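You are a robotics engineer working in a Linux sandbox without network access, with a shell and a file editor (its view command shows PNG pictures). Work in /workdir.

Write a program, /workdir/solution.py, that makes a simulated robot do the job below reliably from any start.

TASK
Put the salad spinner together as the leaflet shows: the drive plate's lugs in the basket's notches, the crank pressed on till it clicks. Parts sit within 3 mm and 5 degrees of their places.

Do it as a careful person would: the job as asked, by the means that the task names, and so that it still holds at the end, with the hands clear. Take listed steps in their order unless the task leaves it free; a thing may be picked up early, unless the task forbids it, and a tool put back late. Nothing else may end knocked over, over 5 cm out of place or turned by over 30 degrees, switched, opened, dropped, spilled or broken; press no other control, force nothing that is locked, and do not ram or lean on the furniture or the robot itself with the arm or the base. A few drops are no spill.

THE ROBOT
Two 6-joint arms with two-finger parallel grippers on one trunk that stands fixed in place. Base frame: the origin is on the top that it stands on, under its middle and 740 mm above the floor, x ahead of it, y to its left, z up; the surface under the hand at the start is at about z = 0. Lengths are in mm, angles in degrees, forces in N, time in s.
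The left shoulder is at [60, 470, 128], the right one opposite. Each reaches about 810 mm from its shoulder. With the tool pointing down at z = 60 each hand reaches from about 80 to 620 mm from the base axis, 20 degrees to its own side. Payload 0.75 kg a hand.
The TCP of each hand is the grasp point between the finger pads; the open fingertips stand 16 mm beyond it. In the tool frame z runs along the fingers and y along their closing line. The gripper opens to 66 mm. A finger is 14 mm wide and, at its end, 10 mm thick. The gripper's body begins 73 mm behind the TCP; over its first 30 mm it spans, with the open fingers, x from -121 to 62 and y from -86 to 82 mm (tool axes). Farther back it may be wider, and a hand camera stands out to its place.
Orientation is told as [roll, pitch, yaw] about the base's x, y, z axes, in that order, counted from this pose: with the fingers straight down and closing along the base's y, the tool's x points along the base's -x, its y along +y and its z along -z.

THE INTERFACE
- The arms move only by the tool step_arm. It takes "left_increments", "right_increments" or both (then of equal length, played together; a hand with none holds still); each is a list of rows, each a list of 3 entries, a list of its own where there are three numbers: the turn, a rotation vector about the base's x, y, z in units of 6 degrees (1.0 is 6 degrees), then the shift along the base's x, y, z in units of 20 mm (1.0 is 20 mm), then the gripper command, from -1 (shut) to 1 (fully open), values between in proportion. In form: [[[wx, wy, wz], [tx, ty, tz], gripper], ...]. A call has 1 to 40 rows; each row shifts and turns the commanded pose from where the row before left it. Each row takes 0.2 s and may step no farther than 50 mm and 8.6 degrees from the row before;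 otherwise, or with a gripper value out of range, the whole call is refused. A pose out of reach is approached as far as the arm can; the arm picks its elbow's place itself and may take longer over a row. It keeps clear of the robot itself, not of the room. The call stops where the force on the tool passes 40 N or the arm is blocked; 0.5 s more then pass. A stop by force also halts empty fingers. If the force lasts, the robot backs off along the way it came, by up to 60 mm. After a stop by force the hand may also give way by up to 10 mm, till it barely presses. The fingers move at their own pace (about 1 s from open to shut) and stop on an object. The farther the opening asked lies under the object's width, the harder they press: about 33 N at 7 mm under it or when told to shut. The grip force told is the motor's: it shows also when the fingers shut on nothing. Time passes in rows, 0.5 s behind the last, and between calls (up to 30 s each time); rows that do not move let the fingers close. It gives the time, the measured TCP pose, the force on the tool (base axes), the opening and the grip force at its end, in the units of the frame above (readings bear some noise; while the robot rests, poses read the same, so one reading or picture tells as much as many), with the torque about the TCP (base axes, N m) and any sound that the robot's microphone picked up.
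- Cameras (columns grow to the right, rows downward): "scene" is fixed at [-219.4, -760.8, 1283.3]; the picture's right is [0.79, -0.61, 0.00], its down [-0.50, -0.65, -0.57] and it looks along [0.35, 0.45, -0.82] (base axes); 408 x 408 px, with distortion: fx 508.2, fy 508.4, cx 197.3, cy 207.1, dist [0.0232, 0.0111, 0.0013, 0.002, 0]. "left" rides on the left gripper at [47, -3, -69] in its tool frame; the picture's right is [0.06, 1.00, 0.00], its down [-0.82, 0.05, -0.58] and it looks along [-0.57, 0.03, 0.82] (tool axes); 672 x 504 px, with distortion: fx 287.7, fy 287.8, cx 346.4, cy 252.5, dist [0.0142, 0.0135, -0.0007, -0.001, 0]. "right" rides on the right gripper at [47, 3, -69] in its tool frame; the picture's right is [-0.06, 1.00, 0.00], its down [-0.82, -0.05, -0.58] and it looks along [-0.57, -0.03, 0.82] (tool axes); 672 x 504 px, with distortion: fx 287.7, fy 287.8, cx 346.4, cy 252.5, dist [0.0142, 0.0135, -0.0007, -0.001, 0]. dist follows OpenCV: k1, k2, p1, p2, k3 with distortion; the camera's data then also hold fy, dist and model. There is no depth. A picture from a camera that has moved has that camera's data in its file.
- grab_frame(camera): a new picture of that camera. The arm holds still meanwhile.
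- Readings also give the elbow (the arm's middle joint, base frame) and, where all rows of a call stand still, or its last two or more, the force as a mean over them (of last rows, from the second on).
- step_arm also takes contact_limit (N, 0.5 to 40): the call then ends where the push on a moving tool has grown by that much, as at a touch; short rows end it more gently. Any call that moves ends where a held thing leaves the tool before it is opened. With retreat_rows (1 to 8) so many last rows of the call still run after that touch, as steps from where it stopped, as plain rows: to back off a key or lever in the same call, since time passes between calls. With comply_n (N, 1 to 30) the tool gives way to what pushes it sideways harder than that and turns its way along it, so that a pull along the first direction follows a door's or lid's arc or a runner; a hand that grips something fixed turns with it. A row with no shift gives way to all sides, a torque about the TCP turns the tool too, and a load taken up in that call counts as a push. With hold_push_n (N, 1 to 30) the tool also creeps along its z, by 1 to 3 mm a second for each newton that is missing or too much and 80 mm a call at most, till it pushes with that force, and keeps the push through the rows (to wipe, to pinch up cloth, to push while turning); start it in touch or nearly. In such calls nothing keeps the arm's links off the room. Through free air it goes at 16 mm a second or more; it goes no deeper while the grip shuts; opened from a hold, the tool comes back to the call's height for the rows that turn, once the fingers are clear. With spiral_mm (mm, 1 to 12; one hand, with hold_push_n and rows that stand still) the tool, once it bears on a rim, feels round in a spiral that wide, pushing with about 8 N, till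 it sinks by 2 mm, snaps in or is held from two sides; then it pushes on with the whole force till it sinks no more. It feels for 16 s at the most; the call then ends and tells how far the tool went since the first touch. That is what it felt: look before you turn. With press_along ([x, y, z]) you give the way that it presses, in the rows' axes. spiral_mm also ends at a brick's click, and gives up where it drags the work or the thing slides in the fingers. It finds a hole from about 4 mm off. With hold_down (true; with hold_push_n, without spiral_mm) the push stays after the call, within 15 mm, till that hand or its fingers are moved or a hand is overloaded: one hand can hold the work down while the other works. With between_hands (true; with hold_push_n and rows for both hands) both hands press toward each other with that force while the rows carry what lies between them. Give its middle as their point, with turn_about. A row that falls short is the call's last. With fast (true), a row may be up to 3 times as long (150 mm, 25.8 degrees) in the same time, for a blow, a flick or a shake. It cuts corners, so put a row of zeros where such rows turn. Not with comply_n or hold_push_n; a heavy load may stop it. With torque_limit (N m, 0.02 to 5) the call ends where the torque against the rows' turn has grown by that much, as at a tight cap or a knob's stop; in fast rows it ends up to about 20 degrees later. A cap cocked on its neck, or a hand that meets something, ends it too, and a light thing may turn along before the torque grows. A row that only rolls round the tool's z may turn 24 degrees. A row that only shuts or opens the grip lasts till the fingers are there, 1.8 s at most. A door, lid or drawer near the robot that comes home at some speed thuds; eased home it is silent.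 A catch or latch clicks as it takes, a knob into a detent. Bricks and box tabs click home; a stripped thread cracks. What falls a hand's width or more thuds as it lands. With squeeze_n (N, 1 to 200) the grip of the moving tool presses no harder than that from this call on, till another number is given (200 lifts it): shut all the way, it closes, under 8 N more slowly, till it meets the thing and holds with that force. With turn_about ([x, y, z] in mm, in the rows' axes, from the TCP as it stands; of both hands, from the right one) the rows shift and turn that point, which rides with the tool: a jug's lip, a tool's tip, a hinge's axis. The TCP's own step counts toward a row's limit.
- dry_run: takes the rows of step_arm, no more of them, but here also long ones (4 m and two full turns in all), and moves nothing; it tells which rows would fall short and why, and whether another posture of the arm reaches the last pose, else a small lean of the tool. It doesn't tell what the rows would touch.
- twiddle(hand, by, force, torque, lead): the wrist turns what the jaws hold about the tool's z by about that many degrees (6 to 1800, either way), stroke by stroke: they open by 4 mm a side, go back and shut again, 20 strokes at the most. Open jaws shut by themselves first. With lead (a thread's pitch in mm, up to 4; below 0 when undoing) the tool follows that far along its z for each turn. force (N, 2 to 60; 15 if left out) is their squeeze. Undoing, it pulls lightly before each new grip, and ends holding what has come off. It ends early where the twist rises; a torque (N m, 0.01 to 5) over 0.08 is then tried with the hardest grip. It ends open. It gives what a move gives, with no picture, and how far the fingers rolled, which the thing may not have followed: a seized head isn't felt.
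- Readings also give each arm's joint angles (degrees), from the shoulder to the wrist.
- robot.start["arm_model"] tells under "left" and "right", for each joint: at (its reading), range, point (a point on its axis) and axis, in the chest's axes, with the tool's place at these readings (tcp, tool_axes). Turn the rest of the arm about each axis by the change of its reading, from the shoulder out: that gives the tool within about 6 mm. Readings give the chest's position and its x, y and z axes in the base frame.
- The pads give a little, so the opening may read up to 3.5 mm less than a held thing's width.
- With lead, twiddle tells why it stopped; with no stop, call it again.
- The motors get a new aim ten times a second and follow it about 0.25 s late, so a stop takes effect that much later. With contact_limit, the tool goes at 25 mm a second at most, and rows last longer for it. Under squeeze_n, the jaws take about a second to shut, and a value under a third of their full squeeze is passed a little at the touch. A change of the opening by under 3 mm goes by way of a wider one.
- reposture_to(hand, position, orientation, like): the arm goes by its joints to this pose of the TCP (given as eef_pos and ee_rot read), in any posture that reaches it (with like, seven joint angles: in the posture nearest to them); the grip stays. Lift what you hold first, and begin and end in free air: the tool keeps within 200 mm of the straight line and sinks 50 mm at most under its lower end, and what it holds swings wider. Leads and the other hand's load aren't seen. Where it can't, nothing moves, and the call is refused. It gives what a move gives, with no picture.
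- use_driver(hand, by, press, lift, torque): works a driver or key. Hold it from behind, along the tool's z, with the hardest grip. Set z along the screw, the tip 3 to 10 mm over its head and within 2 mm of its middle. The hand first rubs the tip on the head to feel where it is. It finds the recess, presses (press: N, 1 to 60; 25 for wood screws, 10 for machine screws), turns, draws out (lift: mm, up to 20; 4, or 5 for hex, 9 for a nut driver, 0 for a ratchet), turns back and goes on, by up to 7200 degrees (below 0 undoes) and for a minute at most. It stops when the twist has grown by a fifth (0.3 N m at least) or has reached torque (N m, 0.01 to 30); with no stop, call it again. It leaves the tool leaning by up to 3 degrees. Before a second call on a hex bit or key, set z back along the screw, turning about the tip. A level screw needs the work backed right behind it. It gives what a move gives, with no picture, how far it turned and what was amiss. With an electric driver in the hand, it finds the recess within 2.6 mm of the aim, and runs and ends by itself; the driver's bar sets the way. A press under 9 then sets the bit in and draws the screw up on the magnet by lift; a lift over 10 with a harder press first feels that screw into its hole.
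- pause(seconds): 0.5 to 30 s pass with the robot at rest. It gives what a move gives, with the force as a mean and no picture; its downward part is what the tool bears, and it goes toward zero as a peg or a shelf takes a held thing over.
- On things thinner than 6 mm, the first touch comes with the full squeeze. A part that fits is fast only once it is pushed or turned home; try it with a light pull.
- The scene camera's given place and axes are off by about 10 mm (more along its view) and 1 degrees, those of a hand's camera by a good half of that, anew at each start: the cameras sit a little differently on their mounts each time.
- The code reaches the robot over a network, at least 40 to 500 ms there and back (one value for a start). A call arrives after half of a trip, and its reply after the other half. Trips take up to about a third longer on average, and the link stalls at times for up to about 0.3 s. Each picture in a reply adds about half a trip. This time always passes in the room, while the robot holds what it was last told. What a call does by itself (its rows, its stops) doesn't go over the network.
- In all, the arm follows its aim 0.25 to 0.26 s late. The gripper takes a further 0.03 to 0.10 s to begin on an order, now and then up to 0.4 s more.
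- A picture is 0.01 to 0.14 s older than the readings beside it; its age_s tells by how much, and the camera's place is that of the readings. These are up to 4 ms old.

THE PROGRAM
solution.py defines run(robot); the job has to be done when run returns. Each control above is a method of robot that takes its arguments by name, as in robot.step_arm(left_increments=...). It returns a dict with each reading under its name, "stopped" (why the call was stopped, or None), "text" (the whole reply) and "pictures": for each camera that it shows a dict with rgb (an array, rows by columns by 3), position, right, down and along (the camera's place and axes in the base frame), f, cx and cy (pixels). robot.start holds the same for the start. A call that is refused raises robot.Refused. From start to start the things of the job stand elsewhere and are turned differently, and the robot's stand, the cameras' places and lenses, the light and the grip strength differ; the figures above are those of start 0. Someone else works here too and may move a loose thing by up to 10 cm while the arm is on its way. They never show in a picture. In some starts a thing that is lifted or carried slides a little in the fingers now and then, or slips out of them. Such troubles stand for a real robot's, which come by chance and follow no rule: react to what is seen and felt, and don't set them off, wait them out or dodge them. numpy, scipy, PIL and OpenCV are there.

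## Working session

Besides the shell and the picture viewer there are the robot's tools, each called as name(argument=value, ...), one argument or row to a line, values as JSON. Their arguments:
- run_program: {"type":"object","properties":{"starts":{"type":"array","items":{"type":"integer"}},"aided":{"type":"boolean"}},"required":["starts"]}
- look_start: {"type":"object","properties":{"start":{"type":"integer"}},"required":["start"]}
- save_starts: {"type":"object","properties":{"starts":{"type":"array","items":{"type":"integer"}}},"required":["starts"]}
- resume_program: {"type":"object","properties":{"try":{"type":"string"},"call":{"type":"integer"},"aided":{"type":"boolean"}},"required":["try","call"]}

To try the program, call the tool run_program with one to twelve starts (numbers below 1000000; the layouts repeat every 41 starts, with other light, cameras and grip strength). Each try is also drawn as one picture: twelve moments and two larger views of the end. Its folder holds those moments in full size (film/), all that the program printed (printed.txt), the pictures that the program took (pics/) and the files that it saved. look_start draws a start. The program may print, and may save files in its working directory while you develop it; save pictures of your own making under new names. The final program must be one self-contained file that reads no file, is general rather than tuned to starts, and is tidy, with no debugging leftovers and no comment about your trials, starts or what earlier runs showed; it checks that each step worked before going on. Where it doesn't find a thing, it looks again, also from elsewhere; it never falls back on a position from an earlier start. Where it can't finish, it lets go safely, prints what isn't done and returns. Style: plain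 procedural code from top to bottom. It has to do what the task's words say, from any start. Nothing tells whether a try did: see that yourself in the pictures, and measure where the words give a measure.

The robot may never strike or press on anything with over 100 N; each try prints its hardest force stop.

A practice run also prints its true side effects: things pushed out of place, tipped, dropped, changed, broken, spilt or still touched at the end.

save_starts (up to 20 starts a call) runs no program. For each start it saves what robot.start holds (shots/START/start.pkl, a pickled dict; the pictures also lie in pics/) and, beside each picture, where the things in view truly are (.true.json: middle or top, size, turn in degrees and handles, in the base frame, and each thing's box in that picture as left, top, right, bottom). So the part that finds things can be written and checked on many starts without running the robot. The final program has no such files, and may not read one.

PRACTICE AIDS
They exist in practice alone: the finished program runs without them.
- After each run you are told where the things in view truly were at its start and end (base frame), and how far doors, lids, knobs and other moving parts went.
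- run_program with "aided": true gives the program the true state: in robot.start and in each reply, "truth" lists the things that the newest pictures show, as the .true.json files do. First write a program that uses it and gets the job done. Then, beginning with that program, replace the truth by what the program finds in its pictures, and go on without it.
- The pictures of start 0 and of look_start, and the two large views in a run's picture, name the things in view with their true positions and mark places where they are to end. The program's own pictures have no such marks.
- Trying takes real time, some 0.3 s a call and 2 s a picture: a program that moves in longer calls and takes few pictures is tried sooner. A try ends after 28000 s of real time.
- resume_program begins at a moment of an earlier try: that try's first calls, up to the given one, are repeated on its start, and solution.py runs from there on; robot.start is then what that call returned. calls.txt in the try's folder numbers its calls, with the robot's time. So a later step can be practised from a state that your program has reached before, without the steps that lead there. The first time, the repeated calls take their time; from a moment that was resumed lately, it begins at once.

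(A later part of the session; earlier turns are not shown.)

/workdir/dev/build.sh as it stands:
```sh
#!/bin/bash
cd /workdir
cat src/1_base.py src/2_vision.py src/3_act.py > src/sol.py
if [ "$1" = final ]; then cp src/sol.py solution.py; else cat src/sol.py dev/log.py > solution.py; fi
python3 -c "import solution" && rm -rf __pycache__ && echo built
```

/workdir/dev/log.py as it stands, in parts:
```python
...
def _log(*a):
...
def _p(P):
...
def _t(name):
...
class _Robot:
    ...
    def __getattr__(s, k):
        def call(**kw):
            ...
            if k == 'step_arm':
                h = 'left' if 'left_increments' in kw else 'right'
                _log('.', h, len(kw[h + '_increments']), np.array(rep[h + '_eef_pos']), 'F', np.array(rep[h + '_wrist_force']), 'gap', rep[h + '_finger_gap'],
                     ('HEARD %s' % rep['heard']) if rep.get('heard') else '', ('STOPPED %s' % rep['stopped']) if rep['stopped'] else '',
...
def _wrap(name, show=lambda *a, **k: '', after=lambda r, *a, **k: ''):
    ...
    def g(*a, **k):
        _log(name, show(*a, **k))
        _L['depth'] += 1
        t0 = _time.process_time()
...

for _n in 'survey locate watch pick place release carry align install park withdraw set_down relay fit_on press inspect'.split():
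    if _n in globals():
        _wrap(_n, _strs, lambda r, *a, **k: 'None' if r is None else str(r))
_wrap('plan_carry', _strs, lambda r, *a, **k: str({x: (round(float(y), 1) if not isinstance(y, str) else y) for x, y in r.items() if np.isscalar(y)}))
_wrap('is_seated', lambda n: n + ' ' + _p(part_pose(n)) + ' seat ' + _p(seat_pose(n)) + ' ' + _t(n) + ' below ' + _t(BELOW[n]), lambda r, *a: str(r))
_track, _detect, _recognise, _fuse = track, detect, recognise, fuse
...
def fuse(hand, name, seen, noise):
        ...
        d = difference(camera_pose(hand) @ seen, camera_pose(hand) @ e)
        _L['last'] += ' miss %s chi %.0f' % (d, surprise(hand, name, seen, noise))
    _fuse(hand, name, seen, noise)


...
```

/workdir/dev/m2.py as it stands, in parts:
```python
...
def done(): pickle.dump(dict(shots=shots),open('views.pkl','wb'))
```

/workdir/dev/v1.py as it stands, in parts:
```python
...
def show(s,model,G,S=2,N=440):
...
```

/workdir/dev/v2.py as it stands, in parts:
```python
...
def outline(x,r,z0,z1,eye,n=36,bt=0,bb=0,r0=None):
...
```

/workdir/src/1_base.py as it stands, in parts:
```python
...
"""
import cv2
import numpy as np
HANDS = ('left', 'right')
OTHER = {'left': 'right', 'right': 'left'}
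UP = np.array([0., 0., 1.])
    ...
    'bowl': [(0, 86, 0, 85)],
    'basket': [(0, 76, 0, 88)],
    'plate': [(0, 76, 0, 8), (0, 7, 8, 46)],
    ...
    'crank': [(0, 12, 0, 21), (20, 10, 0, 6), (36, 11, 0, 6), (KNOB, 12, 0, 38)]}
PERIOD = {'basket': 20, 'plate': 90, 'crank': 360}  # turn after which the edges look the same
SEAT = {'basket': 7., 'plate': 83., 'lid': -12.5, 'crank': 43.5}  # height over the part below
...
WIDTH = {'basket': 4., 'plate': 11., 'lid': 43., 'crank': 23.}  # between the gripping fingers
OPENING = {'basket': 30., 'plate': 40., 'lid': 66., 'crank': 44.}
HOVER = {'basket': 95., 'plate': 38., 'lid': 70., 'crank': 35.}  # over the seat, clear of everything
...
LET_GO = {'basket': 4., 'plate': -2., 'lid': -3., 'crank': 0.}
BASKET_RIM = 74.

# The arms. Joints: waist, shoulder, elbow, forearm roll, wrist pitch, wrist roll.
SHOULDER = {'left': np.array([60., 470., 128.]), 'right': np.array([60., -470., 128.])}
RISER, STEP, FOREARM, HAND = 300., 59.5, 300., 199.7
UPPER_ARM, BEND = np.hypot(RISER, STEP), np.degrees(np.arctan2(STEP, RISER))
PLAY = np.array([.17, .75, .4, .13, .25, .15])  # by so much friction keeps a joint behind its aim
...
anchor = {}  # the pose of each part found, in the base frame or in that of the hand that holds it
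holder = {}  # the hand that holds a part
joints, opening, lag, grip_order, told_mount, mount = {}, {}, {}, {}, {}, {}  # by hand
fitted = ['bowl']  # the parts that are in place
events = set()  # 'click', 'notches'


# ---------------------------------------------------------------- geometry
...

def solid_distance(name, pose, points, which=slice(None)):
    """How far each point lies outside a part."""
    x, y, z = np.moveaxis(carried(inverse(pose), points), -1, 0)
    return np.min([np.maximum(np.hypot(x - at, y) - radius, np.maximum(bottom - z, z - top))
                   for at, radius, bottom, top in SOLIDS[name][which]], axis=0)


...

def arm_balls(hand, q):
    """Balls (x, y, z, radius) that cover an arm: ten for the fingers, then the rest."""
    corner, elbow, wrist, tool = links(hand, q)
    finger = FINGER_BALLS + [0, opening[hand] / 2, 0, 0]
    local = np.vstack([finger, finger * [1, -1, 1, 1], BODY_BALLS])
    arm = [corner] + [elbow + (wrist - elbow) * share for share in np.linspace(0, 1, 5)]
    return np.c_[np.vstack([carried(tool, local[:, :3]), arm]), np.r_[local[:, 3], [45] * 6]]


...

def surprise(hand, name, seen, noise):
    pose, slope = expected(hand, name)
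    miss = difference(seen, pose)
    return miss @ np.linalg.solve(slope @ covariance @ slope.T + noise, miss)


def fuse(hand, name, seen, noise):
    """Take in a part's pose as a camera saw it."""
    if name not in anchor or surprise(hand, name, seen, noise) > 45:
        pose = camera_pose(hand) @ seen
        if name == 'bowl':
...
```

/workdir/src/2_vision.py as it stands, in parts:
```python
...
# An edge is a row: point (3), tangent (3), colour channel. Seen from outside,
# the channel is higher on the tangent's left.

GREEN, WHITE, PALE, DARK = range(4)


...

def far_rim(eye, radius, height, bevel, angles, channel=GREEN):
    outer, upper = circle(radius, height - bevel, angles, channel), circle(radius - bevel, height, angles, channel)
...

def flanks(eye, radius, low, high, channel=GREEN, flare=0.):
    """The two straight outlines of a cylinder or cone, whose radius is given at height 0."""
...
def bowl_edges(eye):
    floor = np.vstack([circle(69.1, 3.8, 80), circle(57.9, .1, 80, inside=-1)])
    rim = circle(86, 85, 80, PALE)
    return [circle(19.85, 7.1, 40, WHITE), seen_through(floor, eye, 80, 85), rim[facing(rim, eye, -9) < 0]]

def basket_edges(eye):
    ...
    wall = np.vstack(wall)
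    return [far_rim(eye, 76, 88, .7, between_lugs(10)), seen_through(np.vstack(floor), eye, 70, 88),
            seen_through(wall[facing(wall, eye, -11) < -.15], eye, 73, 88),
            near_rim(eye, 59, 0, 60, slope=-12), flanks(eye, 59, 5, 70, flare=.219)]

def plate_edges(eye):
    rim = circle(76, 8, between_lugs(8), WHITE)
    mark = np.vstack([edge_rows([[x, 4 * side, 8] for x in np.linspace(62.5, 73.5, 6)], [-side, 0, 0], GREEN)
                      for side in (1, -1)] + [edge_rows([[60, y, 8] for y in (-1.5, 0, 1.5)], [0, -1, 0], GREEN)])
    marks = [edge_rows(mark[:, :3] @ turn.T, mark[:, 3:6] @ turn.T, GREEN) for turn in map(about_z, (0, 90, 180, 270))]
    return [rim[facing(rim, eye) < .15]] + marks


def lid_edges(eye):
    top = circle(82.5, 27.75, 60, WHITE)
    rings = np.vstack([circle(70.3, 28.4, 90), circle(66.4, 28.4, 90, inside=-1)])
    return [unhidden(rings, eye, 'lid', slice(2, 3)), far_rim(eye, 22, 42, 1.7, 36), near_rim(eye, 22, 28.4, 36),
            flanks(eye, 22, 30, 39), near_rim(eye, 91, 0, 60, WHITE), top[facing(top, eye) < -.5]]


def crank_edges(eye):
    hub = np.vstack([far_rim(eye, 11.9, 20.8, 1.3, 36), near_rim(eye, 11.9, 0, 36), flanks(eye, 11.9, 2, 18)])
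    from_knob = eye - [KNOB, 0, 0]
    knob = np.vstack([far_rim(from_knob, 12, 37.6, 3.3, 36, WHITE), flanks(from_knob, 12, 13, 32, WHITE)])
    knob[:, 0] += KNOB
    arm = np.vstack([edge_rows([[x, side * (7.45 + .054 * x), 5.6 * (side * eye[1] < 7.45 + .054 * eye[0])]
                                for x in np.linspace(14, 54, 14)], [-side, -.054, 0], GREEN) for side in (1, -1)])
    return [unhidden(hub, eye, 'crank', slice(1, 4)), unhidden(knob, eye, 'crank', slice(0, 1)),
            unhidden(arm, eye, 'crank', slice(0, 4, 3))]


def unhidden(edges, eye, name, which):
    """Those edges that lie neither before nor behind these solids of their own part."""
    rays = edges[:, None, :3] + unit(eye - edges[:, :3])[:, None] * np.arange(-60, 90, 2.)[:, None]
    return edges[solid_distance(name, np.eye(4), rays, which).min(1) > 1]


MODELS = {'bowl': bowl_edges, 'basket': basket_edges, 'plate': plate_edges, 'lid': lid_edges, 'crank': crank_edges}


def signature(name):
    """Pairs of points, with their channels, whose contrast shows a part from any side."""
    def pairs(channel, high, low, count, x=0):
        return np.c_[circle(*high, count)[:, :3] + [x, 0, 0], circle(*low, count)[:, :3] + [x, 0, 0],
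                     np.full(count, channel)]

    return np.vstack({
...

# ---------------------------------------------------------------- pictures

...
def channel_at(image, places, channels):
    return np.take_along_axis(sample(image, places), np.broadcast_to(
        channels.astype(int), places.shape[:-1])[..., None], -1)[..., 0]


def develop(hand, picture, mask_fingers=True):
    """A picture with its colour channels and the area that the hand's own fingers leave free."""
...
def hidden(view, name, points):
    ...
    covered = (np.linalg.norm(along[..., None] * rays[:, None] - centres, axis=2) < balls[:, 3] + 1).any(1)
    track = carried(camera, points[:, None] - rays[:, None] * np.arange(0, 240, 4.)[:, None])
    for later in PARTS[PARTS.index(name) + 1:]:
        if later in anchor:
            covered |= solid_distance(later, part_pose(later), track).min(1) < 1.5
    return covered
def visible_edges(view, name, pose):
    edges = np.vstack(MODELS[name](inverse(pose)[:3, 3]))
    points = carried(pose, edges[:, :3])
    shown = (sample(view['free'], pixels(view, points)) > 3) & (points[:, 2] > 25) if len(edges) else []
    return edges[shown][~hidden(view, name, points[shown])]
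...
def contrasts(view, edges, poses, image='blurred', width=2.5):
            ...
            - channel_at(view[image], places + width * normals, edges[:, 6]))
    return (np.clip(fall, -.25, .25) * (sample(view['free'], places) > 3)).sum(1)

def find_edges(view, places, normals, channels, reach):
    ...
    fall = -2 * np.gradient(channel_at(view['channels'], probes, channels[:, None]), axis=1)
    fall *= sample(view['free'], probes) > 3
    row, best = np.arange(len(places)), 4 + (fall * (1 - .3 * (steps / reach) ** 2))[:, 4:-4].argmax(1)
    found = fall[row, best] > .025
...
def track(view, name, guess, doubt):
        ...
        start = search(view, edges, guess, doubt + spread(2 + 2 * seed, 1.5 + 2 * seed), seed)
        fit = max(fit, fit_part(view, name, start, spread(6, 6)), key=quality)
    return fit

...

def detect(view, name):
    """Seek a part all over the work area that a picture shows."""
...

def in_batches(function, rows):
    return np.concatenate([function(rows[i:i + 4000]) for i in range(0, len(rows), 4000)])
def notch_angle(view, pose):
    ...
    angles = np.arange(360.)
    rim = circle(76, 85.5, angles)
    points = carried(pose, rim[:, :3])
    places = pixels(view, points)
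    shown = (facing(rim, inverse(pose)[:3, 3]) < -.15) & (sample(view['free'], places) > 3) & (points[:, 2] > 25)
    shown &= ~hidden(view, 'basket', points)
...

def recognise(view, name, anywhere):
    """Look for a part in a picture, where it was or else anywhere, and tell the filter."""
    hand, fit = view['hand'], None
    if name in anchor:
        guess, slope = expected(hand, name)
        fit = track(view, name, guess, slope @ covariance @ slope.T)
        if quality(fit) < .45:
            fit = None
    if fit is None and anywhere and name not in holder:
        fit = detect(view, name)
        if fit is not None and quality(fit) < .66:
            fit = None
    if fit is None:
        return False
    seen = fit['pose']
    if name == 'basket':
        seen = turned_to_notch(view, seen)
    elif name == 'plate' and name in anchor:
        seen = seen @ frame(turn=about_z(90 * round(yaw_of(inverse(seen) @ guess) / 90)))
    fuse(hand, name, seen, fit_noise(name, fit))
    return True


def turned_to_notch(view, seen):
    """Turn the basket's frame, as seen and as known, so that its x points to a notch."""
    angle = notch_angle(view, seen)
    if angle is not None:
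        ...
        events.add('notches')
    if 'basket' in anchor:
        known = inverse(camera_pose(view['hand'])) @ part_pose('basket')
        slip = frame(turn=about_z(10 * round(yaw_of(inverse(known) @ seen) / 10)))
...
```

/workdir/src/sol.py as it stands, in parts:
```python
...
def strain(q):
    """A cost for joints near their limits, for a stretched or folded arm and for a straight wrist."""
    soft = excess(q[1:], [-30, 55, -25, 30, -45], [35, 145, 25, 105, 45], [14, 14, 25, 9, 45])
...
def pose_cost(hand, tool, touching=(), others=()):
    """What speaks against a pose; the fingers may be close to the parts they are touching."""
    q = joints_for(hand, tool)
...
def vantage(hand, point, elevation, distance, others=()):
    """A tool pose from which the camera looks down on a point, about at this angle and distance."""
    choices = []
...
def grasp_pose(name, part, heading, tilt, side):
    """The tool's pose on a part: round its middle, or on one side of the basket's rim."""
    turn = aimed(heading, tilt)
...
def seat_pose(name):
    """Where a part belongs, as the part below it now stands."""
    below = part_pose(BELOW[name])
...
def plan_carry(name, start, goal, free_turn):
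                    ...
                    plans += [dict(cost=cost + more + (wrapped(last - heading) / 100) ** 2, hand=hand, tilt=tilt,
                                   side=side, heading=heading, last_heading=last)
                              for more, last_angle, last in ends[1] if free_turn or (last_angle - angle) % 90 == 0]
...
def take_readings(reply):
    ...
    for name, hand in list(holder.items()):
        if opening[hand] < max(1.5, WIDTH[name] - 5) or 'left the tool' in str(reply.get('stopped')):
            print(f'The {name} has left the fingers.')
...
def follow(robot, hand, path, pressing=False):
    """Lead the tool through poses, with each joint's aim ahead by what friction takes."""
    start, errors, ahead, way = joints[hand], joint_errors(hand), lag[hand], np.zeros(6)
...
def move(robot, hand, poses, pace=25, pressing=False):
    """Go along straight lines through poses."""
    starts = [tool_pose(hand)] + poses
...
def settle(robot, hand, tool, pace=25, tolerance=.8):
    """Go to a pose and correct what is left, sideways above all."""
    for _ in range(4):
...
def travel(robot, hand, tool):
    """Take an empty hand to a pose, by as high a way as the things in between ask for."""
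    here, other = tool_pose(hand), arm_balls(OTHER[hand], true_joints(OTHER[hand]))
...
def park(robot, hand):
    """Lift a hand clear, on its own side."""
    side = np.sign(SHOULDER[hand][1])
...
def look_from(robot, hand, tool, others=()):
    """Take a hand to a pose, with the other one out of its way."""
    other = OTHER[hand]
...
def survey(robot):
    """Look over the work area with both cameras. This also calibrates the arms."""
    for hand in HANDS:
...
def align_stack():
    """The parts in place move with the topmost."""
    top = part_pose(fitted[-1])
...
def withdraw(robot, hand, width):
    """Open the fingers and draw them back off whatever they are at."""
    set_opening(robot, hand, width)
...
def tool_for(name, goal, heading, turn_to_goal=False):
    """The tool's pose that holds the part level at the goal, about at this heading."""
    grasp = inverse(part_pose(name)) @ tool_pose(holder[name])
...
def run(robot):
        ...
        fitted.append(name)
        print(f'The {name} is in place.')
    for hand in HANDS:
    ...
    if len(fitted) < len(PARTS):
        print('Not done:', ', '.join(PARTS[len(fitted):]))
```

```bash
cd /workdir && cp -r src /workdir/dev/src_v1 && python3 - <<'EOF'
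import re
def sub(s,a,b,n=1):
    assert s.count(a)>=1,a
    assert n==0 or s.count(a)==n,(a,s.count(a))
    return s.replace(a,b)
p='/workdir/src/1_base.py'; s=open(p).read()
s=sub(s,"""    'basket': [(0, 76, 0, 88)],""","""    'basket': [(0, 62, 0, 15), (0, 69, 15, 48), (0, 76, 48, 88)],""")
s=sub(s,"""PERIOD = {""","""RADIUS = {name: max(x + radius for x, radius, _, _ in solids) for name, solids in SOLIDS.items()}
PERIOD = {""")
s=sub(s,"'lid': 66., 'crank': 44.}","'lid': 66., 'crank': 40.}")
s=sub(s,"""BASKET_RIM = 74.
""","""BASKET_RIM = 74.
BOARD = 8.  # the cutting boards' thickness
""")
s=sub(s,"""UPPER_ARM, BEND =""","""PEDESTAL = [(0, 110, 0, 85), (0, 60, 85, 120)]  # under each shoulder, as in SOLIDS
UPPER_ARM, BEND =""")
s=sub(s,"""holder = {}  # the hand that holds a part
""","""holder = {}  # the hand that holds a part
missing = set(PARTS)  # the parts that are not found yet, or no longer where they were
fallen = set()  # the parts that may lie any way up
layout = []  # where the parts stood at first, beginning with the bowl
failed_grasps = []
""")
s=sub(s,'''def solid_distance(name, pose, points, which=slice(None)):
    """How far each point lies outside a part."""
    x, y, z = np.moveaxis(carried(inverse(pose), points), -1, 0)
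    return np.min([np.maximum(np.hypot(x - at, y) - radius, np.maximum(bottom - z, z - top))
                   for at, radius, bottom, top in SOLIDS[name][which]], axis=0)
''','''def solid_distance(solids, pose, points):
    """How far each point lies outside some cylinders."""
    x, y, z = np.moveaxis(carried(inverse(pose), points), -1, 0)
    return np.min([np.hypot(np.maximum(np.hypot(x - at, y) - radius, 0), z - np.clip(z, bottom, top))
                   for at, radius, bottom, top in solids], axis=0)


def height_range(name, pose):
    """The heights of a part's lowest and highest points."""
    heights = [pose[2] @ [x, 0, z, 1] + side * radius * np.hypot(*pose[2, :2])
               for x, radius, bottom, top in SOLIDS[name] for z in (bottom, top) for side in (1, -1)]
    return min(heights), max(heights)
''')
s=sub(s,'''def arm_balls(hand, q):''','''def finger_balls(width):
    finger = FINGER_BALLS + [0, width / 2, 0, 0]
    return np.vstack([finger, finger * [1, -1, 1, 1]])


def arm_balls(hand, q):''')
s=sub(s,'''    finger = FINGER_BALLS + [0, opening[hand] / 2, 0, 0]
    local = np.vstack([finger, finger * [1, -1, 1, 1], BODY_BALLS])
''','''    local = np.vstack([finger_balls(opening[hand]), BODY_BALLS])
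''')
s=sub(s,'''    if name not in anchor or surprise(hand, name, seen, noise) > 45:
        pose''','''    if name in missing or contradicts(hand, name, seen, noise):
        missing.discard(name)
        pose''')
s=sub(s,'''def surprise(hand, name, seen, noise):
    pose, slope = expected(hand, name)
    miss = difference(seen, pose)
    return miss @ np.linalg.solve(slope @ covariance @ slope.T + noise, miss)
''','''def contradicts(hand, name, seen, noise):
    pose, slope = expected(hand, name)
    miss = difference(seen, pose)
    return miss @ np.linalg.solve(slope @ covariance @ slope.T + noise, miss) > 45
''')
open(p,'w').write(s)

p='/workdir/src/2_vision.py'; s=open(p).read()
s=sub(s,'''# the channel is higher on the tangent's left.

GREEN, WHITE, PALE, DARK = range(4)
''','''# the channel is higher on the tangent's left; with EITHER added, on either side.

GREEN, WHITE, PALE, DARK, EITHER = range(5)
''')
a=s.index('def far_rim'); b=s.index('def flanks')
s=s[:a]+'''def rim(eye, end, radius, height, angles, channel=GREEN, bevel=0., slope=0):
    """The part of an upper (end 1) or lower (end -1) rim that lies in the outline."""
    above = 1 if eye[2] > height else -1
    outer = circle(radius, height - bevel, angles, channel, above)
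    upper = circle(radius - bevel, height, angles, channel, above)
    edges = np.where(above * facing(outer, eye, 45)[:, None] < 0, upper, outer)
    return edges[above * end * facing(outer, eye, slope) < -.045]


'''+s[b:]
s=sub(s,'''    rim = circle(86, 85, 80, PALE)
    return [circle(19.85, 7.1, 40, WHITE), seen_through(floor, eye, 80, 85), rim[facing(rim, eye, -9) < 0]]''',
'''    return [circle(19.85, 7.1, 40, WHITE), seen_through(floor, eye, 80, 85), rim(eye, 1, 86, 85, 80, PALE, slope=-9)]''')
s=sub(s,"far_rim(eye, 76, 88, .7, between_lugs(10))","rim(eye, 1, 76, 88, between_lugs(10), bevel=.7)")
s=sub(s,"near_rim(eye, 59, 0, 60, slope=-12)","rim(eye, -1, 59, 0, 60, slope=-12)")
s=sub(s,"""    rim = circle(76, 8, between_lugs(8), WHITE)
""","""    border = circle(76, 8, between_lugs(8), WHITE)
""")
s=sub(s,"[rim[facing(rim, eye) < .15]]","[border[facing(border, eye) < .15]]")
a=s.index('def lid_edges'); b=s.index('MODELS =')
s=s[:a]+'''def lid_edges(eye):
    top = circle(82.5, 27.75, 60, WHITE)
    rings = np.vstack([circle(70.3, 28.4, 90), circle(66.4, 28.4, 90, inside=-1)])
    return [in_outline(rings, eye, SOLIDS['lid'][2:]), rim(eye, 1, 22, 42, 36, bevel=1.7), rim(eye, -1, 22, 28.4, 36),
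            flanks(eye, 22, 30, 39), rim(eye, -1, 91, 0, 60, WHITE), top[facing(top, eye) < -.5]]


def crank_edges(eye):
    solids, from_knob = SOLIDS['crank'], eye - [KNOB, 0, 0]
    hub = np.vstack([rim(eye, 1, 11.9, 20.8, 36, bevel=1.3), rim(eye, -1, 11.9, 0, 36), flanks(eye, 11.9, 2, 18)])
    knob = np.vstack([rim(from_knob, 1, 12, 37.6, 36, WHITE + EITHER, 3.3), flanks(from_knob, 12, 13, 32, WHITE + EITHER)])
    knob[:, 0] += KNOB
    arm = []
    for side in (1, -1):
        beside = int(side * eye[1] > 7.45 + .054 * eye[0])
        for height, way in ((5.6, (eye[2] > 5.6) - beside), (0, beside - (eye[2] < 0))):
            if way:
                arm.append(edge_rows([[x, side * (7.45 + .054 * x), height] for x in np.linspace(14, 63, 17)],
                                     [-side * way, -.054 * way, 0], GREEN))
    return [in_outline(hub, eye, solids[1:]), in_outline(knob, eye, solids[:1])] + [
        in_outline(edges, eye, [solids[0], (KNOB, 12, 8, 38)]) for edges in arm]


def in_outline(edges, eye, solids, pose=np.eye(4)):
    """Those edges that lie neither before nor behind these solids."""
    rays = edges[:, None, :3] + unit(eye - edges[:, :3])[:, None] * np.arange(-60, 90, 2.)[:, None]
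    return edges[solid_distance(solids, pose, rays).min(1) > 1]


'''+s[b:]
s=sub(s,'''def signature(name):
    """Pairs of points, with their channels, whose contrast shows a part from any side."""
    def pairs(channel, high, low, count, x=0):
        return np.c_[circle(*high, count)[:, :3] + [x, 0, 0], circle(*low, count)[:, :3] + [x, 0, 0],
                     np.full(count, channel)]
''','''def signature(name, turn):
    """Pairs of points, with their channels, whose contrast shows a part so turned from anywhere above."""
    def pairs(channel, high, low, count, x=0):
        ring = circle(1, 0, count)[:, :3] @ (np.eye(3) if name == 'crank' else turn.T)
        return np.c_[np.hstack([radius * ring + turn @ [x, 0, z] for radius, z in (high, low)]), np.full(count, channel)]
''')
s=sub(s,"        channels.astype(int), places","        channels.astype(int) % EITHER, places")
s=sub(s,'''def develop(''','''def either_way(fall, channels):
    return np.where(channels < EITHER, fall, np.maximum(fall, -.6 * fall))


def develop(''')
s=sub(s,'''        if later in anchor:
            covered |= solid_distance(later, part_pose(later), track).min(1) < 1.5''','''        if later not in missing:
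            covered |= solid_distance(SOLIDS[later], part_pose(later), sights).min(1) < 1.5''')
s=sub(s,"    track = carried(camera, points","    sights = carried(camera, points")
s=sub(s,'''    edges = np.vstack(MODELS[name](inverse(pose)[:3, 3]))
    points = carried(pose, edges[:, :3])
''','''    eye = inverse(pose)[:3, 3]
    edges = np.vstack(MODELS[name](eye))
    if name == 'crank' and 'lid' in fitted:  # it does not stand out against the lid's green hub
        edges = in_outline(edges, eye, SOLIDS['lid'][2:], inverse(camera_pose(view['hand']) @ pose) @ part_pose('lid'))
    points = carried(pose, edges[:, :3])
''')
s=sub(s,"    return (np.clip(fall, -.25, .25) *","    return (np.clip(either_way(fall, edges[:, 6]), -.25, .25) *")
s=sub(s,"""    fall *= sample(view['free'], probes) > 3
""","""    fall = either_way(fall, channels[:, None]) * (sample(view['free'], probes) > 3)
""")
s=sub(s,'''        fit = max(fit, fit_part(view, name, start, spread(6, 6)), key=quality)
''','''        other = fit_part(view, name, start, spread(6, 6))
        if quality(other) > quality(fit) + .05:
            fit = other
''')
a=s.index('def detect'); b=s.index('def in_batches')
s=s[:a]+'''def resting_poses(name):
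    """Where a part may be: pairs of a turn and of the places for it."""
    def near(other, distance):
        return ground[np.linalg.norm(ground[:, :2] - part_pose(other)[:2, 3], axis=1) < distance]

    def lifted(places, heights):
        return np.vstack([places + height * UP for height in heights])

    ground = np.array(np.meshgrid(np.arange(60, 520, 4.), np.arange(-680, 680, 4.), [0.])).reshape(3, -1).T
    spots = lifted(ground, (-9, 5, 19))
    if name in fitted[1:]:
        spots = np.vstack([spots, lifted(ground, seat_height(name) + np.array([-7, 7]))])
    elif BELOW.get(name) in fitted and 'bowl' in anchor:
        spots = np.vstack([spots, lifted(near('bowl', 110), np.arange(33, seat_height(name) + 50, 14))])
    poses = [(about_z(yaw), spots) for yaw in (range(0, 360, 15) if name == 'crank' else [0])]
    if name in fallen:
        spots = lifted(near(name, 260), [BOARD / 2])
        if name == 'crank':
            spots = np.vstack([spots, lifted(near('lid', 85), [seat_height('lid') + 28])])
        leans = ([rotation([roll, 0, 0]) for roll in (84, -84)] if name == 'crank' else
                 [about_y(tilt) for tilt in (20, 40, 60, 78)])
        for lean in leans:
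            rest = spots - height_range(name, frame(turn=lean))[0] * UP
            poses += [(about_z(yaw) @ lean, rest) for yaw in range(0, 360, 15 if name == 'crank' else 24)]
    return poses


def promising_poses(view, name):
    """The few poses in the base frame at which the picture shows a part's signature best."""
    def shown_at(points):
        return pixels(view, carried(to_camera, points))

    def score(some):
        ends = [shown_at(some[:, None] + pairs[:, i:i + 3]) for i in (0, 3)]
        high, low = (channel_at(view['blurred'], end, pairs[:, 6]) for end in ends)
        shown = np.minimum(*(sample(view['free'], end) for end in ends)) > 2
        return (np.clip(high - low, -.3, .3) * shown).sum(1) / (shown.sum(1) + 12)

    def worth_trying(some):
        middles = shown_at(some + 12 * turn[:, 2])
        if name == 'crank':
            return (sample(view['free'], middles) > 3) & (sample(view['blurred'], middles)[:, GREEN] > .15)
        return (np.abs(middles - size / 2) < size / 2 + 30).all(1)

    to_camera, size, peaks = inverse(camera_pose(view['hand'])), np.array(view['free'].shape[::-1]), []
    for turn, spots in resting_poses(name):
        pairs, spots = signature(name, turn), spots[in_batches(worth_trying, spots)]
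        scores = in_batches(score, spots) if len(spots) else np.zeros(1)
        for _ in range(4):
            if scores.max() > .03:
                peaks.append((scores.max(), frame(spots[scores.argmax()], turn)))
                scores[np.linalg.norm(spots - peaks[-1][1][:3, 3], axis=1) < 25] = 0
    poses = []
    for _, pose in sorted(peaks, key=lambda peak: -peak[0]):
        if all(np.linalg.norm(difference(pose, other)) > 35 for other in poses):
            poses.append(pose)
    return poses[:10 if name in fallen else 5]


def detect(view, name):
    """Seek a part all over the work area that a picture shows."""
    camera, fits = camera_pose(view['hand']), []
    for guess in promising_poses(view, name):
        fit = track(view, name, inverse(camera) @ guess, spread([3, 3, 6], 3 + 4 * (tilt_of(guess) > 0)))
        pose = camera @ fit['pose']
        if (tilt_of(pose) < (110 if name in fallen else 25) and abs(pose[2, 3] - guess[2, 3]) < 35
                and height_range(name, pose)[0] > -30 and fit['sought'] > 50):
            fits.append(fit)
            if quality(fit) > .78:
                break
    return max(fits, key=quality, default=None)


'''+s[b:]
s=sub(s,'''    rim = circle(76, 85.5, angles)
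    points = carried(pose, rim[:, :3])''','''    band = circle(76, 85.5, angles)
    points = carried(pose, band[:, :3])''')
s=sub(s,"(facing(rim, inverse(pose)[:3, 3]) < -.15)","(facing(band, inverse(pose)[:3, 3]) < -.15)")
a=s.index('def recognise'); b=s.index('def turned_to_notch')
s=s[:a]+'''def recognise(view, name, anywhere):
    """Look for a part in a picture, where it was or else anywhere, and tell the filter."""
    hand, fit = view['hand'], None
    if name not in missing:
        guess, slope = expected(hand, name)
        fit = track(view, name, guess, slope @ covariance @ slope.T)
        if quality(fit) < .45 or quality(fit) < .64 and contradicts(hand, name, fit['pose'], fit_noise(name, fit)):
            if anywhere and len(visible_edges(view, name, guess)) > 50:
                missing.add(name)
            fit = None
    if fit is None and anywhere:
        fit = detect(view, name)
        if fit is not None and quality(fit) < .64:
            fit = None
    if fit is None:
        return False
    seen = fit['pose']
    if name == 'basket':
        seen = turned_to_notch(view, seen)
    elif name == 'plate' and name not in missing:
        seen = seen @ frame(turn=about_z(90 * round(yaw_of(inverse(seen) @ guess) / 90)))
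    fuse(hand, name, seen, fit_noise(name, fit))
    return True


'''+s[b:]
s=sub(s,"    if 'basket' in anchor:\n        known","    if 'basket' not in missing:\n        known")
open(p,'w').write(s)
EOF
cat > src/3_act.py <<'EOF'
# ---------------------------------------------------------------- planning

TILTS, ANGLES = range(-34, 63, 8), np.arange(0, 360, 15)


def excess(value, low, high, scale):
    return (np.maximum(np.maximum(low - value, value - high), 0) / scale) ** 2


def strain(q):
    """A cost for joints near their limits, for a stretched or folded arm and for a straight wrist."""
    soft = excess(q[1:], [-30, 55, -25, 30, -45], [35, 145, 25, 105, 45], [14, 14, 25, 9, 45])
    hard = excess(q[1:], [-65, 27, -110, 10, -140], [62, 166, 110, 121, 140], 1)
    return soft.sum() + hard.sum()


def standing(names=PARTS):
    return [name for name in names if name in anchor and name not in holder]


def room_to(solids, pose, balls):
    return (solid_distance(solids, pose, balls[:, :3]) - balls[:, 3]).min()


def clearance(balls, names=PARTS):
    """The least room between an arm's balls and the boards or these parts."""
    return min([room_to(SOLIDS[name], part_pose(name), balls) for name in standing(names)]
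               + [(balls[:, 2] - balls[:, 3]).min() - BOARD])


def room_between(balls, others):
    return (np.linalg.norm(balls[:, None, :3] - others[:, :3], axis=2) - balls[:, 3:] - others[:, 3]).min()


def trespass(hand, balls):
    """A cost for leaving the space over the parts: toward the leaflet, the sides or the robot's own body."""
    x, y, z, radius = balls.T
    places = np.array(layout + [part_pose(name)[:3, 3] for name in standing()] or [[280, 0, 0]])
    return (excess((x + radius - .5 * z).max(), -np.inf, places[0, 0] + 150, 25)
            + excess((y + radius).max(), -np.inf, max(575, places[:, 1].max() + 120), 12)
            + excess((y - radius)[z - radius < 170].min(initial=np.inf), places[:, 1].min() - 130, 1e6, 25)
            + excess((np.hypot(x, y) - radius).min(), 80, np.inf, 12)
            + excess(room_to(PEDESTAL, frame(SHOULDER[hand] * [1, 1, 0]), balls), 14, np.inf, 3))


def pose_cost(hand, tool, touching=(), others=()):
    """What speaks against a pose; the fingers may be close to the parts they are touching."""
    q = joints_for(hand, tool)
    if strain(q) > 100:
        return strain(q)
    balls = arm_balls(hand, q)
    fingers = balls[:10] + [0, 0, 20 * bool(touching), 0]
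    room = min(clearance(balls[10:]), clearance(fingers, [name for name in PARTS if name not in touching]))
    cost = strain(q) + trespass(hand, balls) + excess(room, 25, np.inf, 7) + excess(room, 5, np.inf, 1)
    return cost + sum(excess(room_between(balls, other), 55, np.inf, 10) for other in others)


def vantage(hand, point, elevation, distance, others=()):
    """A tool pose from which the camera looks down on a point, about at this angle and distance."""
    choices = []
    for swing in range(-60, 61, 20):
        for steeper in (-8, 0, 8, 16):
            for under in (2, 12, 22):
                turn = aimed(bearing(point - SHOULDER[hand]) + swing, 55 - elevation - steeper + under)
                for scale in (.85, 1, 1.15, 1.4):
                    sight = about_y(under - 35)[:, 2] * distance * scale
                    tool = frame(point - turn @ (mount[hand][:3, 3] + sight), turn)
                    fancy = (steeper / 10) ** 2 + ((under - 18) / 14) ** 2 + ((scale - 1) / .2) ** 2
                    choices.append((fancy + strain(joints_for(hand, tool)), tool, fancy))
    least, best = np.inf, None
    for bound, tool, fancy in sorted(choices, key=lambda choice: choice[0]):
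        cost = fancy + pose_cost(hand, tool, others=others) if bound < least else np.inf
        if cost < least:
            least, best = cost, tool
    return best


def grasp_pose(name, part, heading, tilt, side):
    """The tool's pose on a part: round its middle, or on one side of the basket's rim."""
    turn = aimed(heading, tilt)
    position = side * BASKET_RIM * turn[:, 1] - turn @ PAD
    position[2] = TIP_HEIGHT[name] - (FINGER[1:3] @ turn.T)[:, 2].min()
    return frame(part[:3, 3], leaning(part)) @ frame(position, turn)


def seat_pose(name):
    """Where a part belongs, as the part below it now stands."""
    below = part_pose(BELOW[name])
    top = {'basket': 7, 'plate': 88, 'lid': 40, 'crank': 50}[name]
    position = carried(below, top * UP) + (SEAT[name] - top) * UP
    return frame(position, about_z(yaw_of(below)))


def knob_cost(angle, tilt):
    """A cost for a grasp on the crank whose fingers come near the knob, or that hides it from the camera."""
    tool = grasp_pose('crank', np.eye(4), angle, tilt, 0)
    fingers = np.vstack([finger_balls(WIDTH['crank']), finger_balls(OPENING['crank'])])
    room = room_to(SOLIDS['crank'][3:], inverse(tool), fingers)
    return excess(room, 6, np.inf, 4) + 1.2 * abs(np.sin(np.radians(angle))) + .3 * (np.cos(np.radians(angle)) < 0)


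def grasp_costs(name, part, lift):
    """For each hand, tilt and side, the costs of the grasps all round a part that stands so and is lifted so high."""
    costs = {}
    for hand, tilt, side in product(HANDS, TILTS, (1, -1) if name == 'basket' else (0,)):
        tools = [grasp_pose(name, part, yaw_of(part) + angle, tilt, side) for angle in ANGLES]
        costs[hand, tilt, side] = np.array([
            pose_cost(hand, tool, [name] + fitted) + strain(joints_for(hand, raised(tool, lift)))
            + 8 * sum(np.linalg.norm(difference(tool, failed)) < 20 for failed in failed_grasps) for tool in tools])
    return dict(pose=part, costs=costs)


def plan_carry(name, start, goal, free_turn=True):
    """The best hand and grasp for taking a part from start to goal, both as given by grasp_costs."""
    headings, last_headings = (yaw_of(end['pose']) + ANGLES for end in (start, goal))
    turning = (wrapped(last_headings - headings[:, None]) / 100) ** 2
    turning[(ANGLES - ANGLES[:, None]) % 90 > 0] += 0 if free_turn else np.inf
    plans = []
    for (hand, tilt, side), costs in start['costs'].items():
        if name == 'crank':
            costs = costs + [knob_cost(angle, tilt) for angle in ANGLES]
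        total = costs[:, None] + goal['costs'][hand, tilt, side] + turning + ((tilt - 14) / 20) ** 2
        first, last = np.unravel_index(total.argmin(), total.shape)
        plans.append(dict(cost=total.min(), hand=hand, tilt=tilt, side=side, heading=headings[first],
                          last_heading=last_headings[last], goal=goal['pose']))
    return min(plans, key=lambda plan: plan['cost'])


def free_spots(name):
    """Places round the bowl where a part can be set down, clear of the others."""
    spots = [frame(part_pose('bowl')[:3, 3] * [1, 1, 0] + about_z(angle) @ [distance, 0, BOARD])
             for distance in (200, 280) for angle in (90, -90, 120, -120, 150, -150)]
    return [spot for spot in spots if spot[0, 3] > 110
            and all(np.linalg.norm(spot[:2, 3] - shoulder[:2]) > 125 + RADIUS[name] for shoulder in SHOULDER.values())
            and all(apart(spot, part_pose(other)) > RADIUS[name] + RADIUS[other] + 12
                    for other in standing() if other != name)]


def plan_relay(name, start, seat):
    """The best way to take a part to a free spot, counting the way on from there to its seat."""
    plans = [dict(cost=np.inf)]
    for spot in free_spots(name)[:6]:
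        stop = grasp_costs(name, spot, 90)
        plans.append(plan_carry(name, start, stop))
        plans[-1]['cost'] += plan_carry(name, stop, seat)['cost']
    return min(plans, key=lambda plan: plan['cost'])


# ------------------------------------------------------------------ motion

def take_readings(reply):
    for hand in HANDS:
        roll, pitch, yaw = reply[hand + '_ee_rot']
        turn = about_z(yaw) @ about_y(pitch) @ rotation([roll, 0, 0]) @ aimed(0, 0)
        joints[hand] = joints_for(hand, frame(reply[hand + '_eef_pos'], turn))
        opening[hand] = reply[hand + '_finger_gap']
    if any(sound in str(reply.get('heard')) for sound in ('snap', 'click')):
        events.add('click')
    for name, hand in list(holder.items()):
        if opening[hand] < max(1.5, WIDTH[name] - 5) or 'left the tool' in str(reply.get('stopped')):
            print(f'The {name} has slipped out of the fingers.')
            under = part_pose(name)[:3, 3] * [1, 1, 0]
            del holder[name]
            restart(name, frame(under), spread(30, 15))
            missing.add(name)
            fallen.add(name)


def send(robot, hand, rows):
    """Play rows of (shift, turn); False where the robot stopped early or fell short."""
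    for first in range(0, len(rows), 40):
        reply = robot.step_arm(**{hand + '_increments': [
            [(row[3:] / 6).tolist(), (row[:3] / 20).tolist(), grip_order[hand]] for row in rows[first:first + 40]]})
        take_readings(reply)
        if reply['stopped'] or 'out of reach' in reply['text']:
            return False
    return True


def follow(robot, hand, path, pressing=False):
    """Lead the tool through poses, with each joint's aim ahead by what friction takes."""
    start, errors, ahead, way = joints[hand], joint_errors(hand), lag[hand], np.zeros(6)
    q, aim, rows = start, forward(hand, start + ahead), []
    ahead = ahead if pressing else np.clip(ahead, -PLAY, PLAY)
    for pose in path:
        target = joints_for(hand, pose) - errors
        moving = np.abs(target - q) > .06
        way, q = np.where(moving, np.sign(target - q), way), np.where(moving, target, q)
        ahead = np.where(moving, way * PLAY, ahead)
        change = difference(forward(hand, q + ahead), aim)
        count = int(max(np.linalg.norm(change[:3]) / 48, np.linalg.norm(change[3:]) / 8.3)) + 1
        rows += [change / count] * count
        aim = nudged(aim, change)
    finished = send(robot, hand, rows + [np.zeros(6)] * 2)
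    behind = q + ahead - joints[hand]
    if not pressing:
        behind = np.where(way * (joints[hand] - start) > .15, way * PLAY, np.clip(behind, -PLAY, PLAY))
    lag[hand] = behind * finished
    let_sway(hand, 5 * np.abs(joints[hand] - start).sum())
    return finished


def line(start, end, pace):
    change = difference(end, start)
    count = int(max(np.linalg.norm(change[:3]) / pace, np.linalg.norm(change[3:]) / 5.5)) + 1
    return [nudged(start, change * (i + 1) / count) for i in range(count)]


def swing(hand, start, end):
    """The poses on the way from start to end when all joints turn evenly."""
    first, last = joints_for(hand, start), joints_for(hand, end)
    return [forward(hand, q) for q in np.linspace(first, last, int(np.abs(last - first).max() / 4) + 2)[1:]]


def move(robot, hand, poses, pace=25, pressing=False):
    """Go along straight lines through poses."""
    starts = [tool_pose(hand)] + poses
    return follow(robot, hand, [step for pair in zip(starts, poses) for step in line(*pair, pace)], pressing)


def settle(robot, hand, tool, pace, tolerance):
    """Go to a pose and correct what is left, sideways above all."""
    for _ in range(3):
        if not move(robot, hand, [tool], pace):
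            return False
        if np.linalg.norm(difference(tool, tool_pose(hand)) * [1, 1, .3, 1, 1, 1]) < tolerance:
            break
    return True


def arm_now(hand):
    return arm_balls(hand, true_joints(hand))


def travel(robot, hand, tool):
    """Take an empty hand to a pose, by as high a way as the things in between ask for."""
    here, other, ways = tool_pose(hand), arm_now(OTHER[hand]), []
    for height, inward in ((0, 0), (170, 0), (230, 0), (230, 70), (290, 70), (290, 150)):
        ends = [nudged(pose, np.r_[inward * unit(SHOULDER[hand][:2] - pose[:2, 3]), max(0, height - pose[2, 3]), 0, 0, 0])
                for pose in (here, tool)]
        path, cost = line(here, ends[0], 30) + swing(hand, *ends) + line(ends[1], tool, 30), 0
        for pose in path[1:-1]:
            q = joints_for(hand, pose)
            balls = arm_balls(hand, q)
            cost = max(cost, excess(clearance(balls), 30, np.inf, 7) + trespass(hand, balls) + strain(q) / 4
                       + excess(room_between(balls, other), 45, np.inf, 10))
        ways.append((cost + .3 * len(ways), path))
    return follow(robot, hand, min(ways, key=lambda way: way[0])[1])


def set_opening(robot, hand, width):
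    order = float(np.clip(width / 33 - 1, -1, 1))
    if order != grip_order[hand]:
        grip_order[hand] = order
        send(robot, hand, [np.zeros(6)])


def park(robot, hand):
    """Lift a hand clear, on its own side."""
    side = np.sign(SHOULDER[hand][1])
    travel(robot, hand, frame([290, 400 * side, 270], aimed(-15 * side, -5)))


def reach(robot, hand, tool):
    """Take a hand to a pose, with the other one out of its way."""
    if room_between(arm_balls(hand, joints_for(hand, tool)), arm_now(OTHER[hand])) < 35:
        park(robot, OTHER[hand])
    return travel(robot, hand, tool)


def look_at(robot, hand, point, elevation, distance):
    reach(robot, hand, vantage(hand, point, elevation, distance, [arm_now(OTHER[hand])]))


def hands_for(point):
    """The hands that can look at a point, the nearer one first."""
    near, far = sorted(HANDS, key=lambda hand: np.linalg.norm(point - SHOULDER[hand]))
    return [near, far][:1 + (np.linalg.norm(point - SHOULDER[far]) < 760)]


# ----------------------------------------------------------------- looking

def survey(robot):
    """Look over the work area with both cameras. This also calibrates the arms."""
    for hand in HANDS:
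        side = np.sign(SHOULDER[hand][1])
        for y, elevation in ((90, 50), (230, 80), (420, 70)):
            look_at(robot, hand, np.array([280, y * side, 20.]), elevation, 320)
            glance(robot, hand, PARTS, set(missing))
    for hand in HANDS:
        covariance[SLOT[hand][:6], SLOT[hand][:6]] += .15 ** 2


def locate(robot, name):
    """Seek a part where it was last, then all over the work area; a find has to hold from a second place."""
    last = part_pose(name)[:3, 3] if name in anchor else np.array([280., 0, 0])
    places = sorted((np.array([x, y, 20.]) for x in (200, 340) for y in range(-450, 451, 180)),
                    key=lambda place: np.linalg.norm(place - last))
    views = [(hand, last + 30 * UP, elevation) for elevation in (68, 48) for hand in hands_for(last)]
    views += [(hands_for(place)[0], place, elevation) for elevation in (75, 55) for place in places]
    for hand, point, elevation in views:
        look_at(robot, hand, point, elevation, 300)
        if glance(robot, hand, [name], [name]):
            point = carried(part_pose(name), 20 * UP)
            look_at(robot, hands_for(point)[0], point, 60, 220)
            if glance(robot, hands_for(point)[0], [name], [name]):
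                return True
    print(f'The {name} is not to be found.')
    return False


def watch(robot, name, plan):
    """Post the free hand's camera beside the spinner and check the part that the next one goes on."""
    carrier, below = plan['hand'], BELOW[name]
    first, last = (grasp_pose(name, pose, plan[heading], plan['tilt'], plan['side'])
                   for pose, heading in ((part_pose(name), 'heading'), (plan['goal'], 'last_heading')))
    over, way = raised(last, HOVER[name]), []
    for tool in [first, last, backed(first, 95), backed(last, 80)] + line(first, over, 80):
        way.append(arm_balls(carrier, joints_for(carrier, tool)))
    way.append(np.array([np.r_[pose[:3, 3] + 20 * UP, RADIUS[name] - 30]
                         for pose in line(part_pose(name), raised(plan['goal'], HOVER[name]), 50)]))
    before = part_pose(below)
    point = before[:3, 3] * [1, 1, 0] + {'basket': 60, 'plate': 90, 'lid': 110, 'crank': 120}[name] * UP
    events.discard('notches')
    for elevation in (34, 46, 58):
        reach(robot, OTHER[carrier], vantage(OTHER[carrier], point, elevation, 255, np.vstack(way)[None]))
        if glance(robot, OTHER[carrier], [below], [below]) and (name != 'plate' or 'notches' in events):
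            if below != 'bowl' and not is_down(below):
                print(f'The {below} has left its seat.')
                fitted.pop()
                return False
            centre_stack()
            return apart(before, part_pose(below)) < 25
    missing.add(below)
    return False


def centre_stack():
    """The parts in place move with the topmost."""
    top = part_pose(fitted[-1])
    for name in fitted[:-1]:
        pose = part_pose(name)
        if apart(pose, top) > 8:
            restart(name, frame(np.r_[top[:2, 3], pose[2, 3]], pose[:3, :3]), spread([3, 3, 1], 1))


def is_down(name):
    """Whether a part lies level and as low as on its seat."""
    pose = part_pose(name)
    return abs(pose[2, 3] - seat_pose(name)[2, 3]) < 2.5 and tilt_of(pose) < 2.5


def is_seated(name):
    if name == 'crank':
        return 'click' in events
    pose, seat = part_pose(name), seat_pose(name)
    in_notches = name != 'plate' or abs(wrapped(yaw_of(pose) - yaw_of(seat), 90)) < 5
    return is_down(name) and apart(pose, seat) < 4 and in_notches


def is_on_stack(name):
    return apart(part_pose(name), part_pose('bowl')) < 90


# ---------------------------------------------------------------- handling

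def has_moved(name, before, shift, turn):
    now = part_pose(name)
    axes = slice(0 if name == 'crank' else 2, 3)
    return (np.linalg.norm(now[:3, 3] - before[:3, 3]) > shift
            or np.abs(now[:3, axes] - before[:3, axes]).max() > np.radians(turn))


def close_in(robot, name, plan):
    """Bring the open fingers round a part by stages, looking at each whether it still lies as planned."""
    def grasp():
        tool = grasp_pose(name, part_pose(name), plan['heading'], plan['tilt'], plan['side'])
        return raised(tool, 5 * (name == 'basket' and is_on_stack(name)))

    hand, planned = plan['hand'], part_pose(name)
    reach(robot, hand, backed(grasp(), 95))
    for distance in (30, 0):
        if not glance(robot, hand, [name], [name]):
            missing.add(name)
        if name in missing or has_moved(name, planned, 20, 12):
            return False
        set_opening(robot, hand, 66 if distance else OPENING[name])
        if not settle(robot, hand, backed(grasp(), distance), 20 if distance else 10, 3 if distance else 1.5):
            failed_grasps.append(grasp())
            return False
    before = part_pose(name)
    glance(robot, hand, [name], [name])
    if name in missing or has_moved(name, before, 8, 12):
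        return False
    return np.linalg.norm(grasp()[:3, 3] - tool_pose(hand)[:3, 3]) < 2.5 or settle(robot, hand, grasp(), 6, 1.5)


def pick(robot, name, plan):
    """Grip a part and lift it a little."""
    hand = plan['hand']
    if close_in(robot, name, plan):
        pose = part_pose(name)
        set_opening(robot, hand, 0)
        if max(1.5, WIDTH[name] - 4) < opening[hand] < WIDTH[name] + 4:
            holder[name] = hand
            restart(name, pose, spread(3, 4))
            move(robot, hand, [raised(tool_pose(hand), 25)], 12)
        else:
            failed_grasps.append(tool_pose(hand))
    if name not in holder:
        withdraw(robot, hand, OPENING[name])
        return False
    fallen.discard(name)
    glance(robot, hand, [name])
    return True


def withdraw(robot, hand, width):
    """Open the fingers and draw them back off whatever they are at."""
    set_opening(robot, hand, width)
    tool = tool_pose(hand)
    if tool[2, 3] < 200:
        move(robot, hand, [backed(tool, 30), raised(backed(tool, 70), 20)], 15)
    set_opening(robot, hand, 66)


def release(robot, name):
    hand = holder[name]
    move(robot, hand, [tool_pose(hand)])
    if name in holder:
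        pose = part_pose(name)
        del holder[name]
        restart(name, pose, spread([2.5, 2.5, 4], 3))
        withdraw(robot, hand, 16 if name == 'basket' else OPENING[name])


def tool_for(name, goal, heading, turn_to_goal=False):
    """The tool's pose that holds the part level at the goal, about at this heading."""
    grasp = inverse(part_pose(name)) @ tool_pose(holder[name])
    turn = heading - heading_of(goal @ grasp)
    return goal @ frame(turn=about_z(90 * round(turn / 90) if turn_to_goal else turn)) @ grasp


def cruising_height(name, start, end):
    """The least height at which a part passes over what stands between two places."""
    way = np.linspace(start[:2], end[:2], 20)
    return max([BOARD + 24] + [
        height_range(other, part_pose(other))[1] + 16 for other in standing()
        if np.linalg.norm(way - part_pose(other)[:2, 3], axis=1).min() < RADIUS[name] + RADIUS[other] + 6])


def carry(robot, name, plan, short=0, height=0):
    """Carry the held part level and low toward its goal; stop so far short of it, and rise there."""
    def heading_at(place):
        return bearing(place - SHOULDER[hand])

    hand, start, goal = holder[name], part_pose(name), plan['goal'][:3, 3]
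    place = start[:3, 3]
    end = goal + unit((place - goal) * [1, 1, 0]) * min(short, apart(start, plan['goal']))
    low = max(cruising_height(name, place, end), place[2], 50 * (tilt_of(start) > 20))
    corners = [place] + [np.r_[corner[:2], z] for corner, z in ((place, low), (end, low), (end, max(low, height)))]
    first = wrapped(heading_of(tool_pose(hand)) - heading_at(place))
    last = wrapped(plan['last_heading'] - heading_at(goal))
    path = []
    if tilt_of(start) > 20:
        corners, first = corners[1:], last
        path = line(tool_pose(hand), raised(tool_pose(hand), low - place[2]), 20)
        origin = inverse(tool_pose(hand)) @ start[:, 3]
        for pose in swing(hand, path[-1], tool_for(name, frame(corners[0]), heading_at(place) + last)):
            path.append(frame(corners[0] - pose[:3, :3] @ origin[:3], pose[:3, :3]))
    lengths = np.r_[0, np.cumsum(np.linalg.norm(np.diff(corners, axis=0), axis=1) + 1e-3)]
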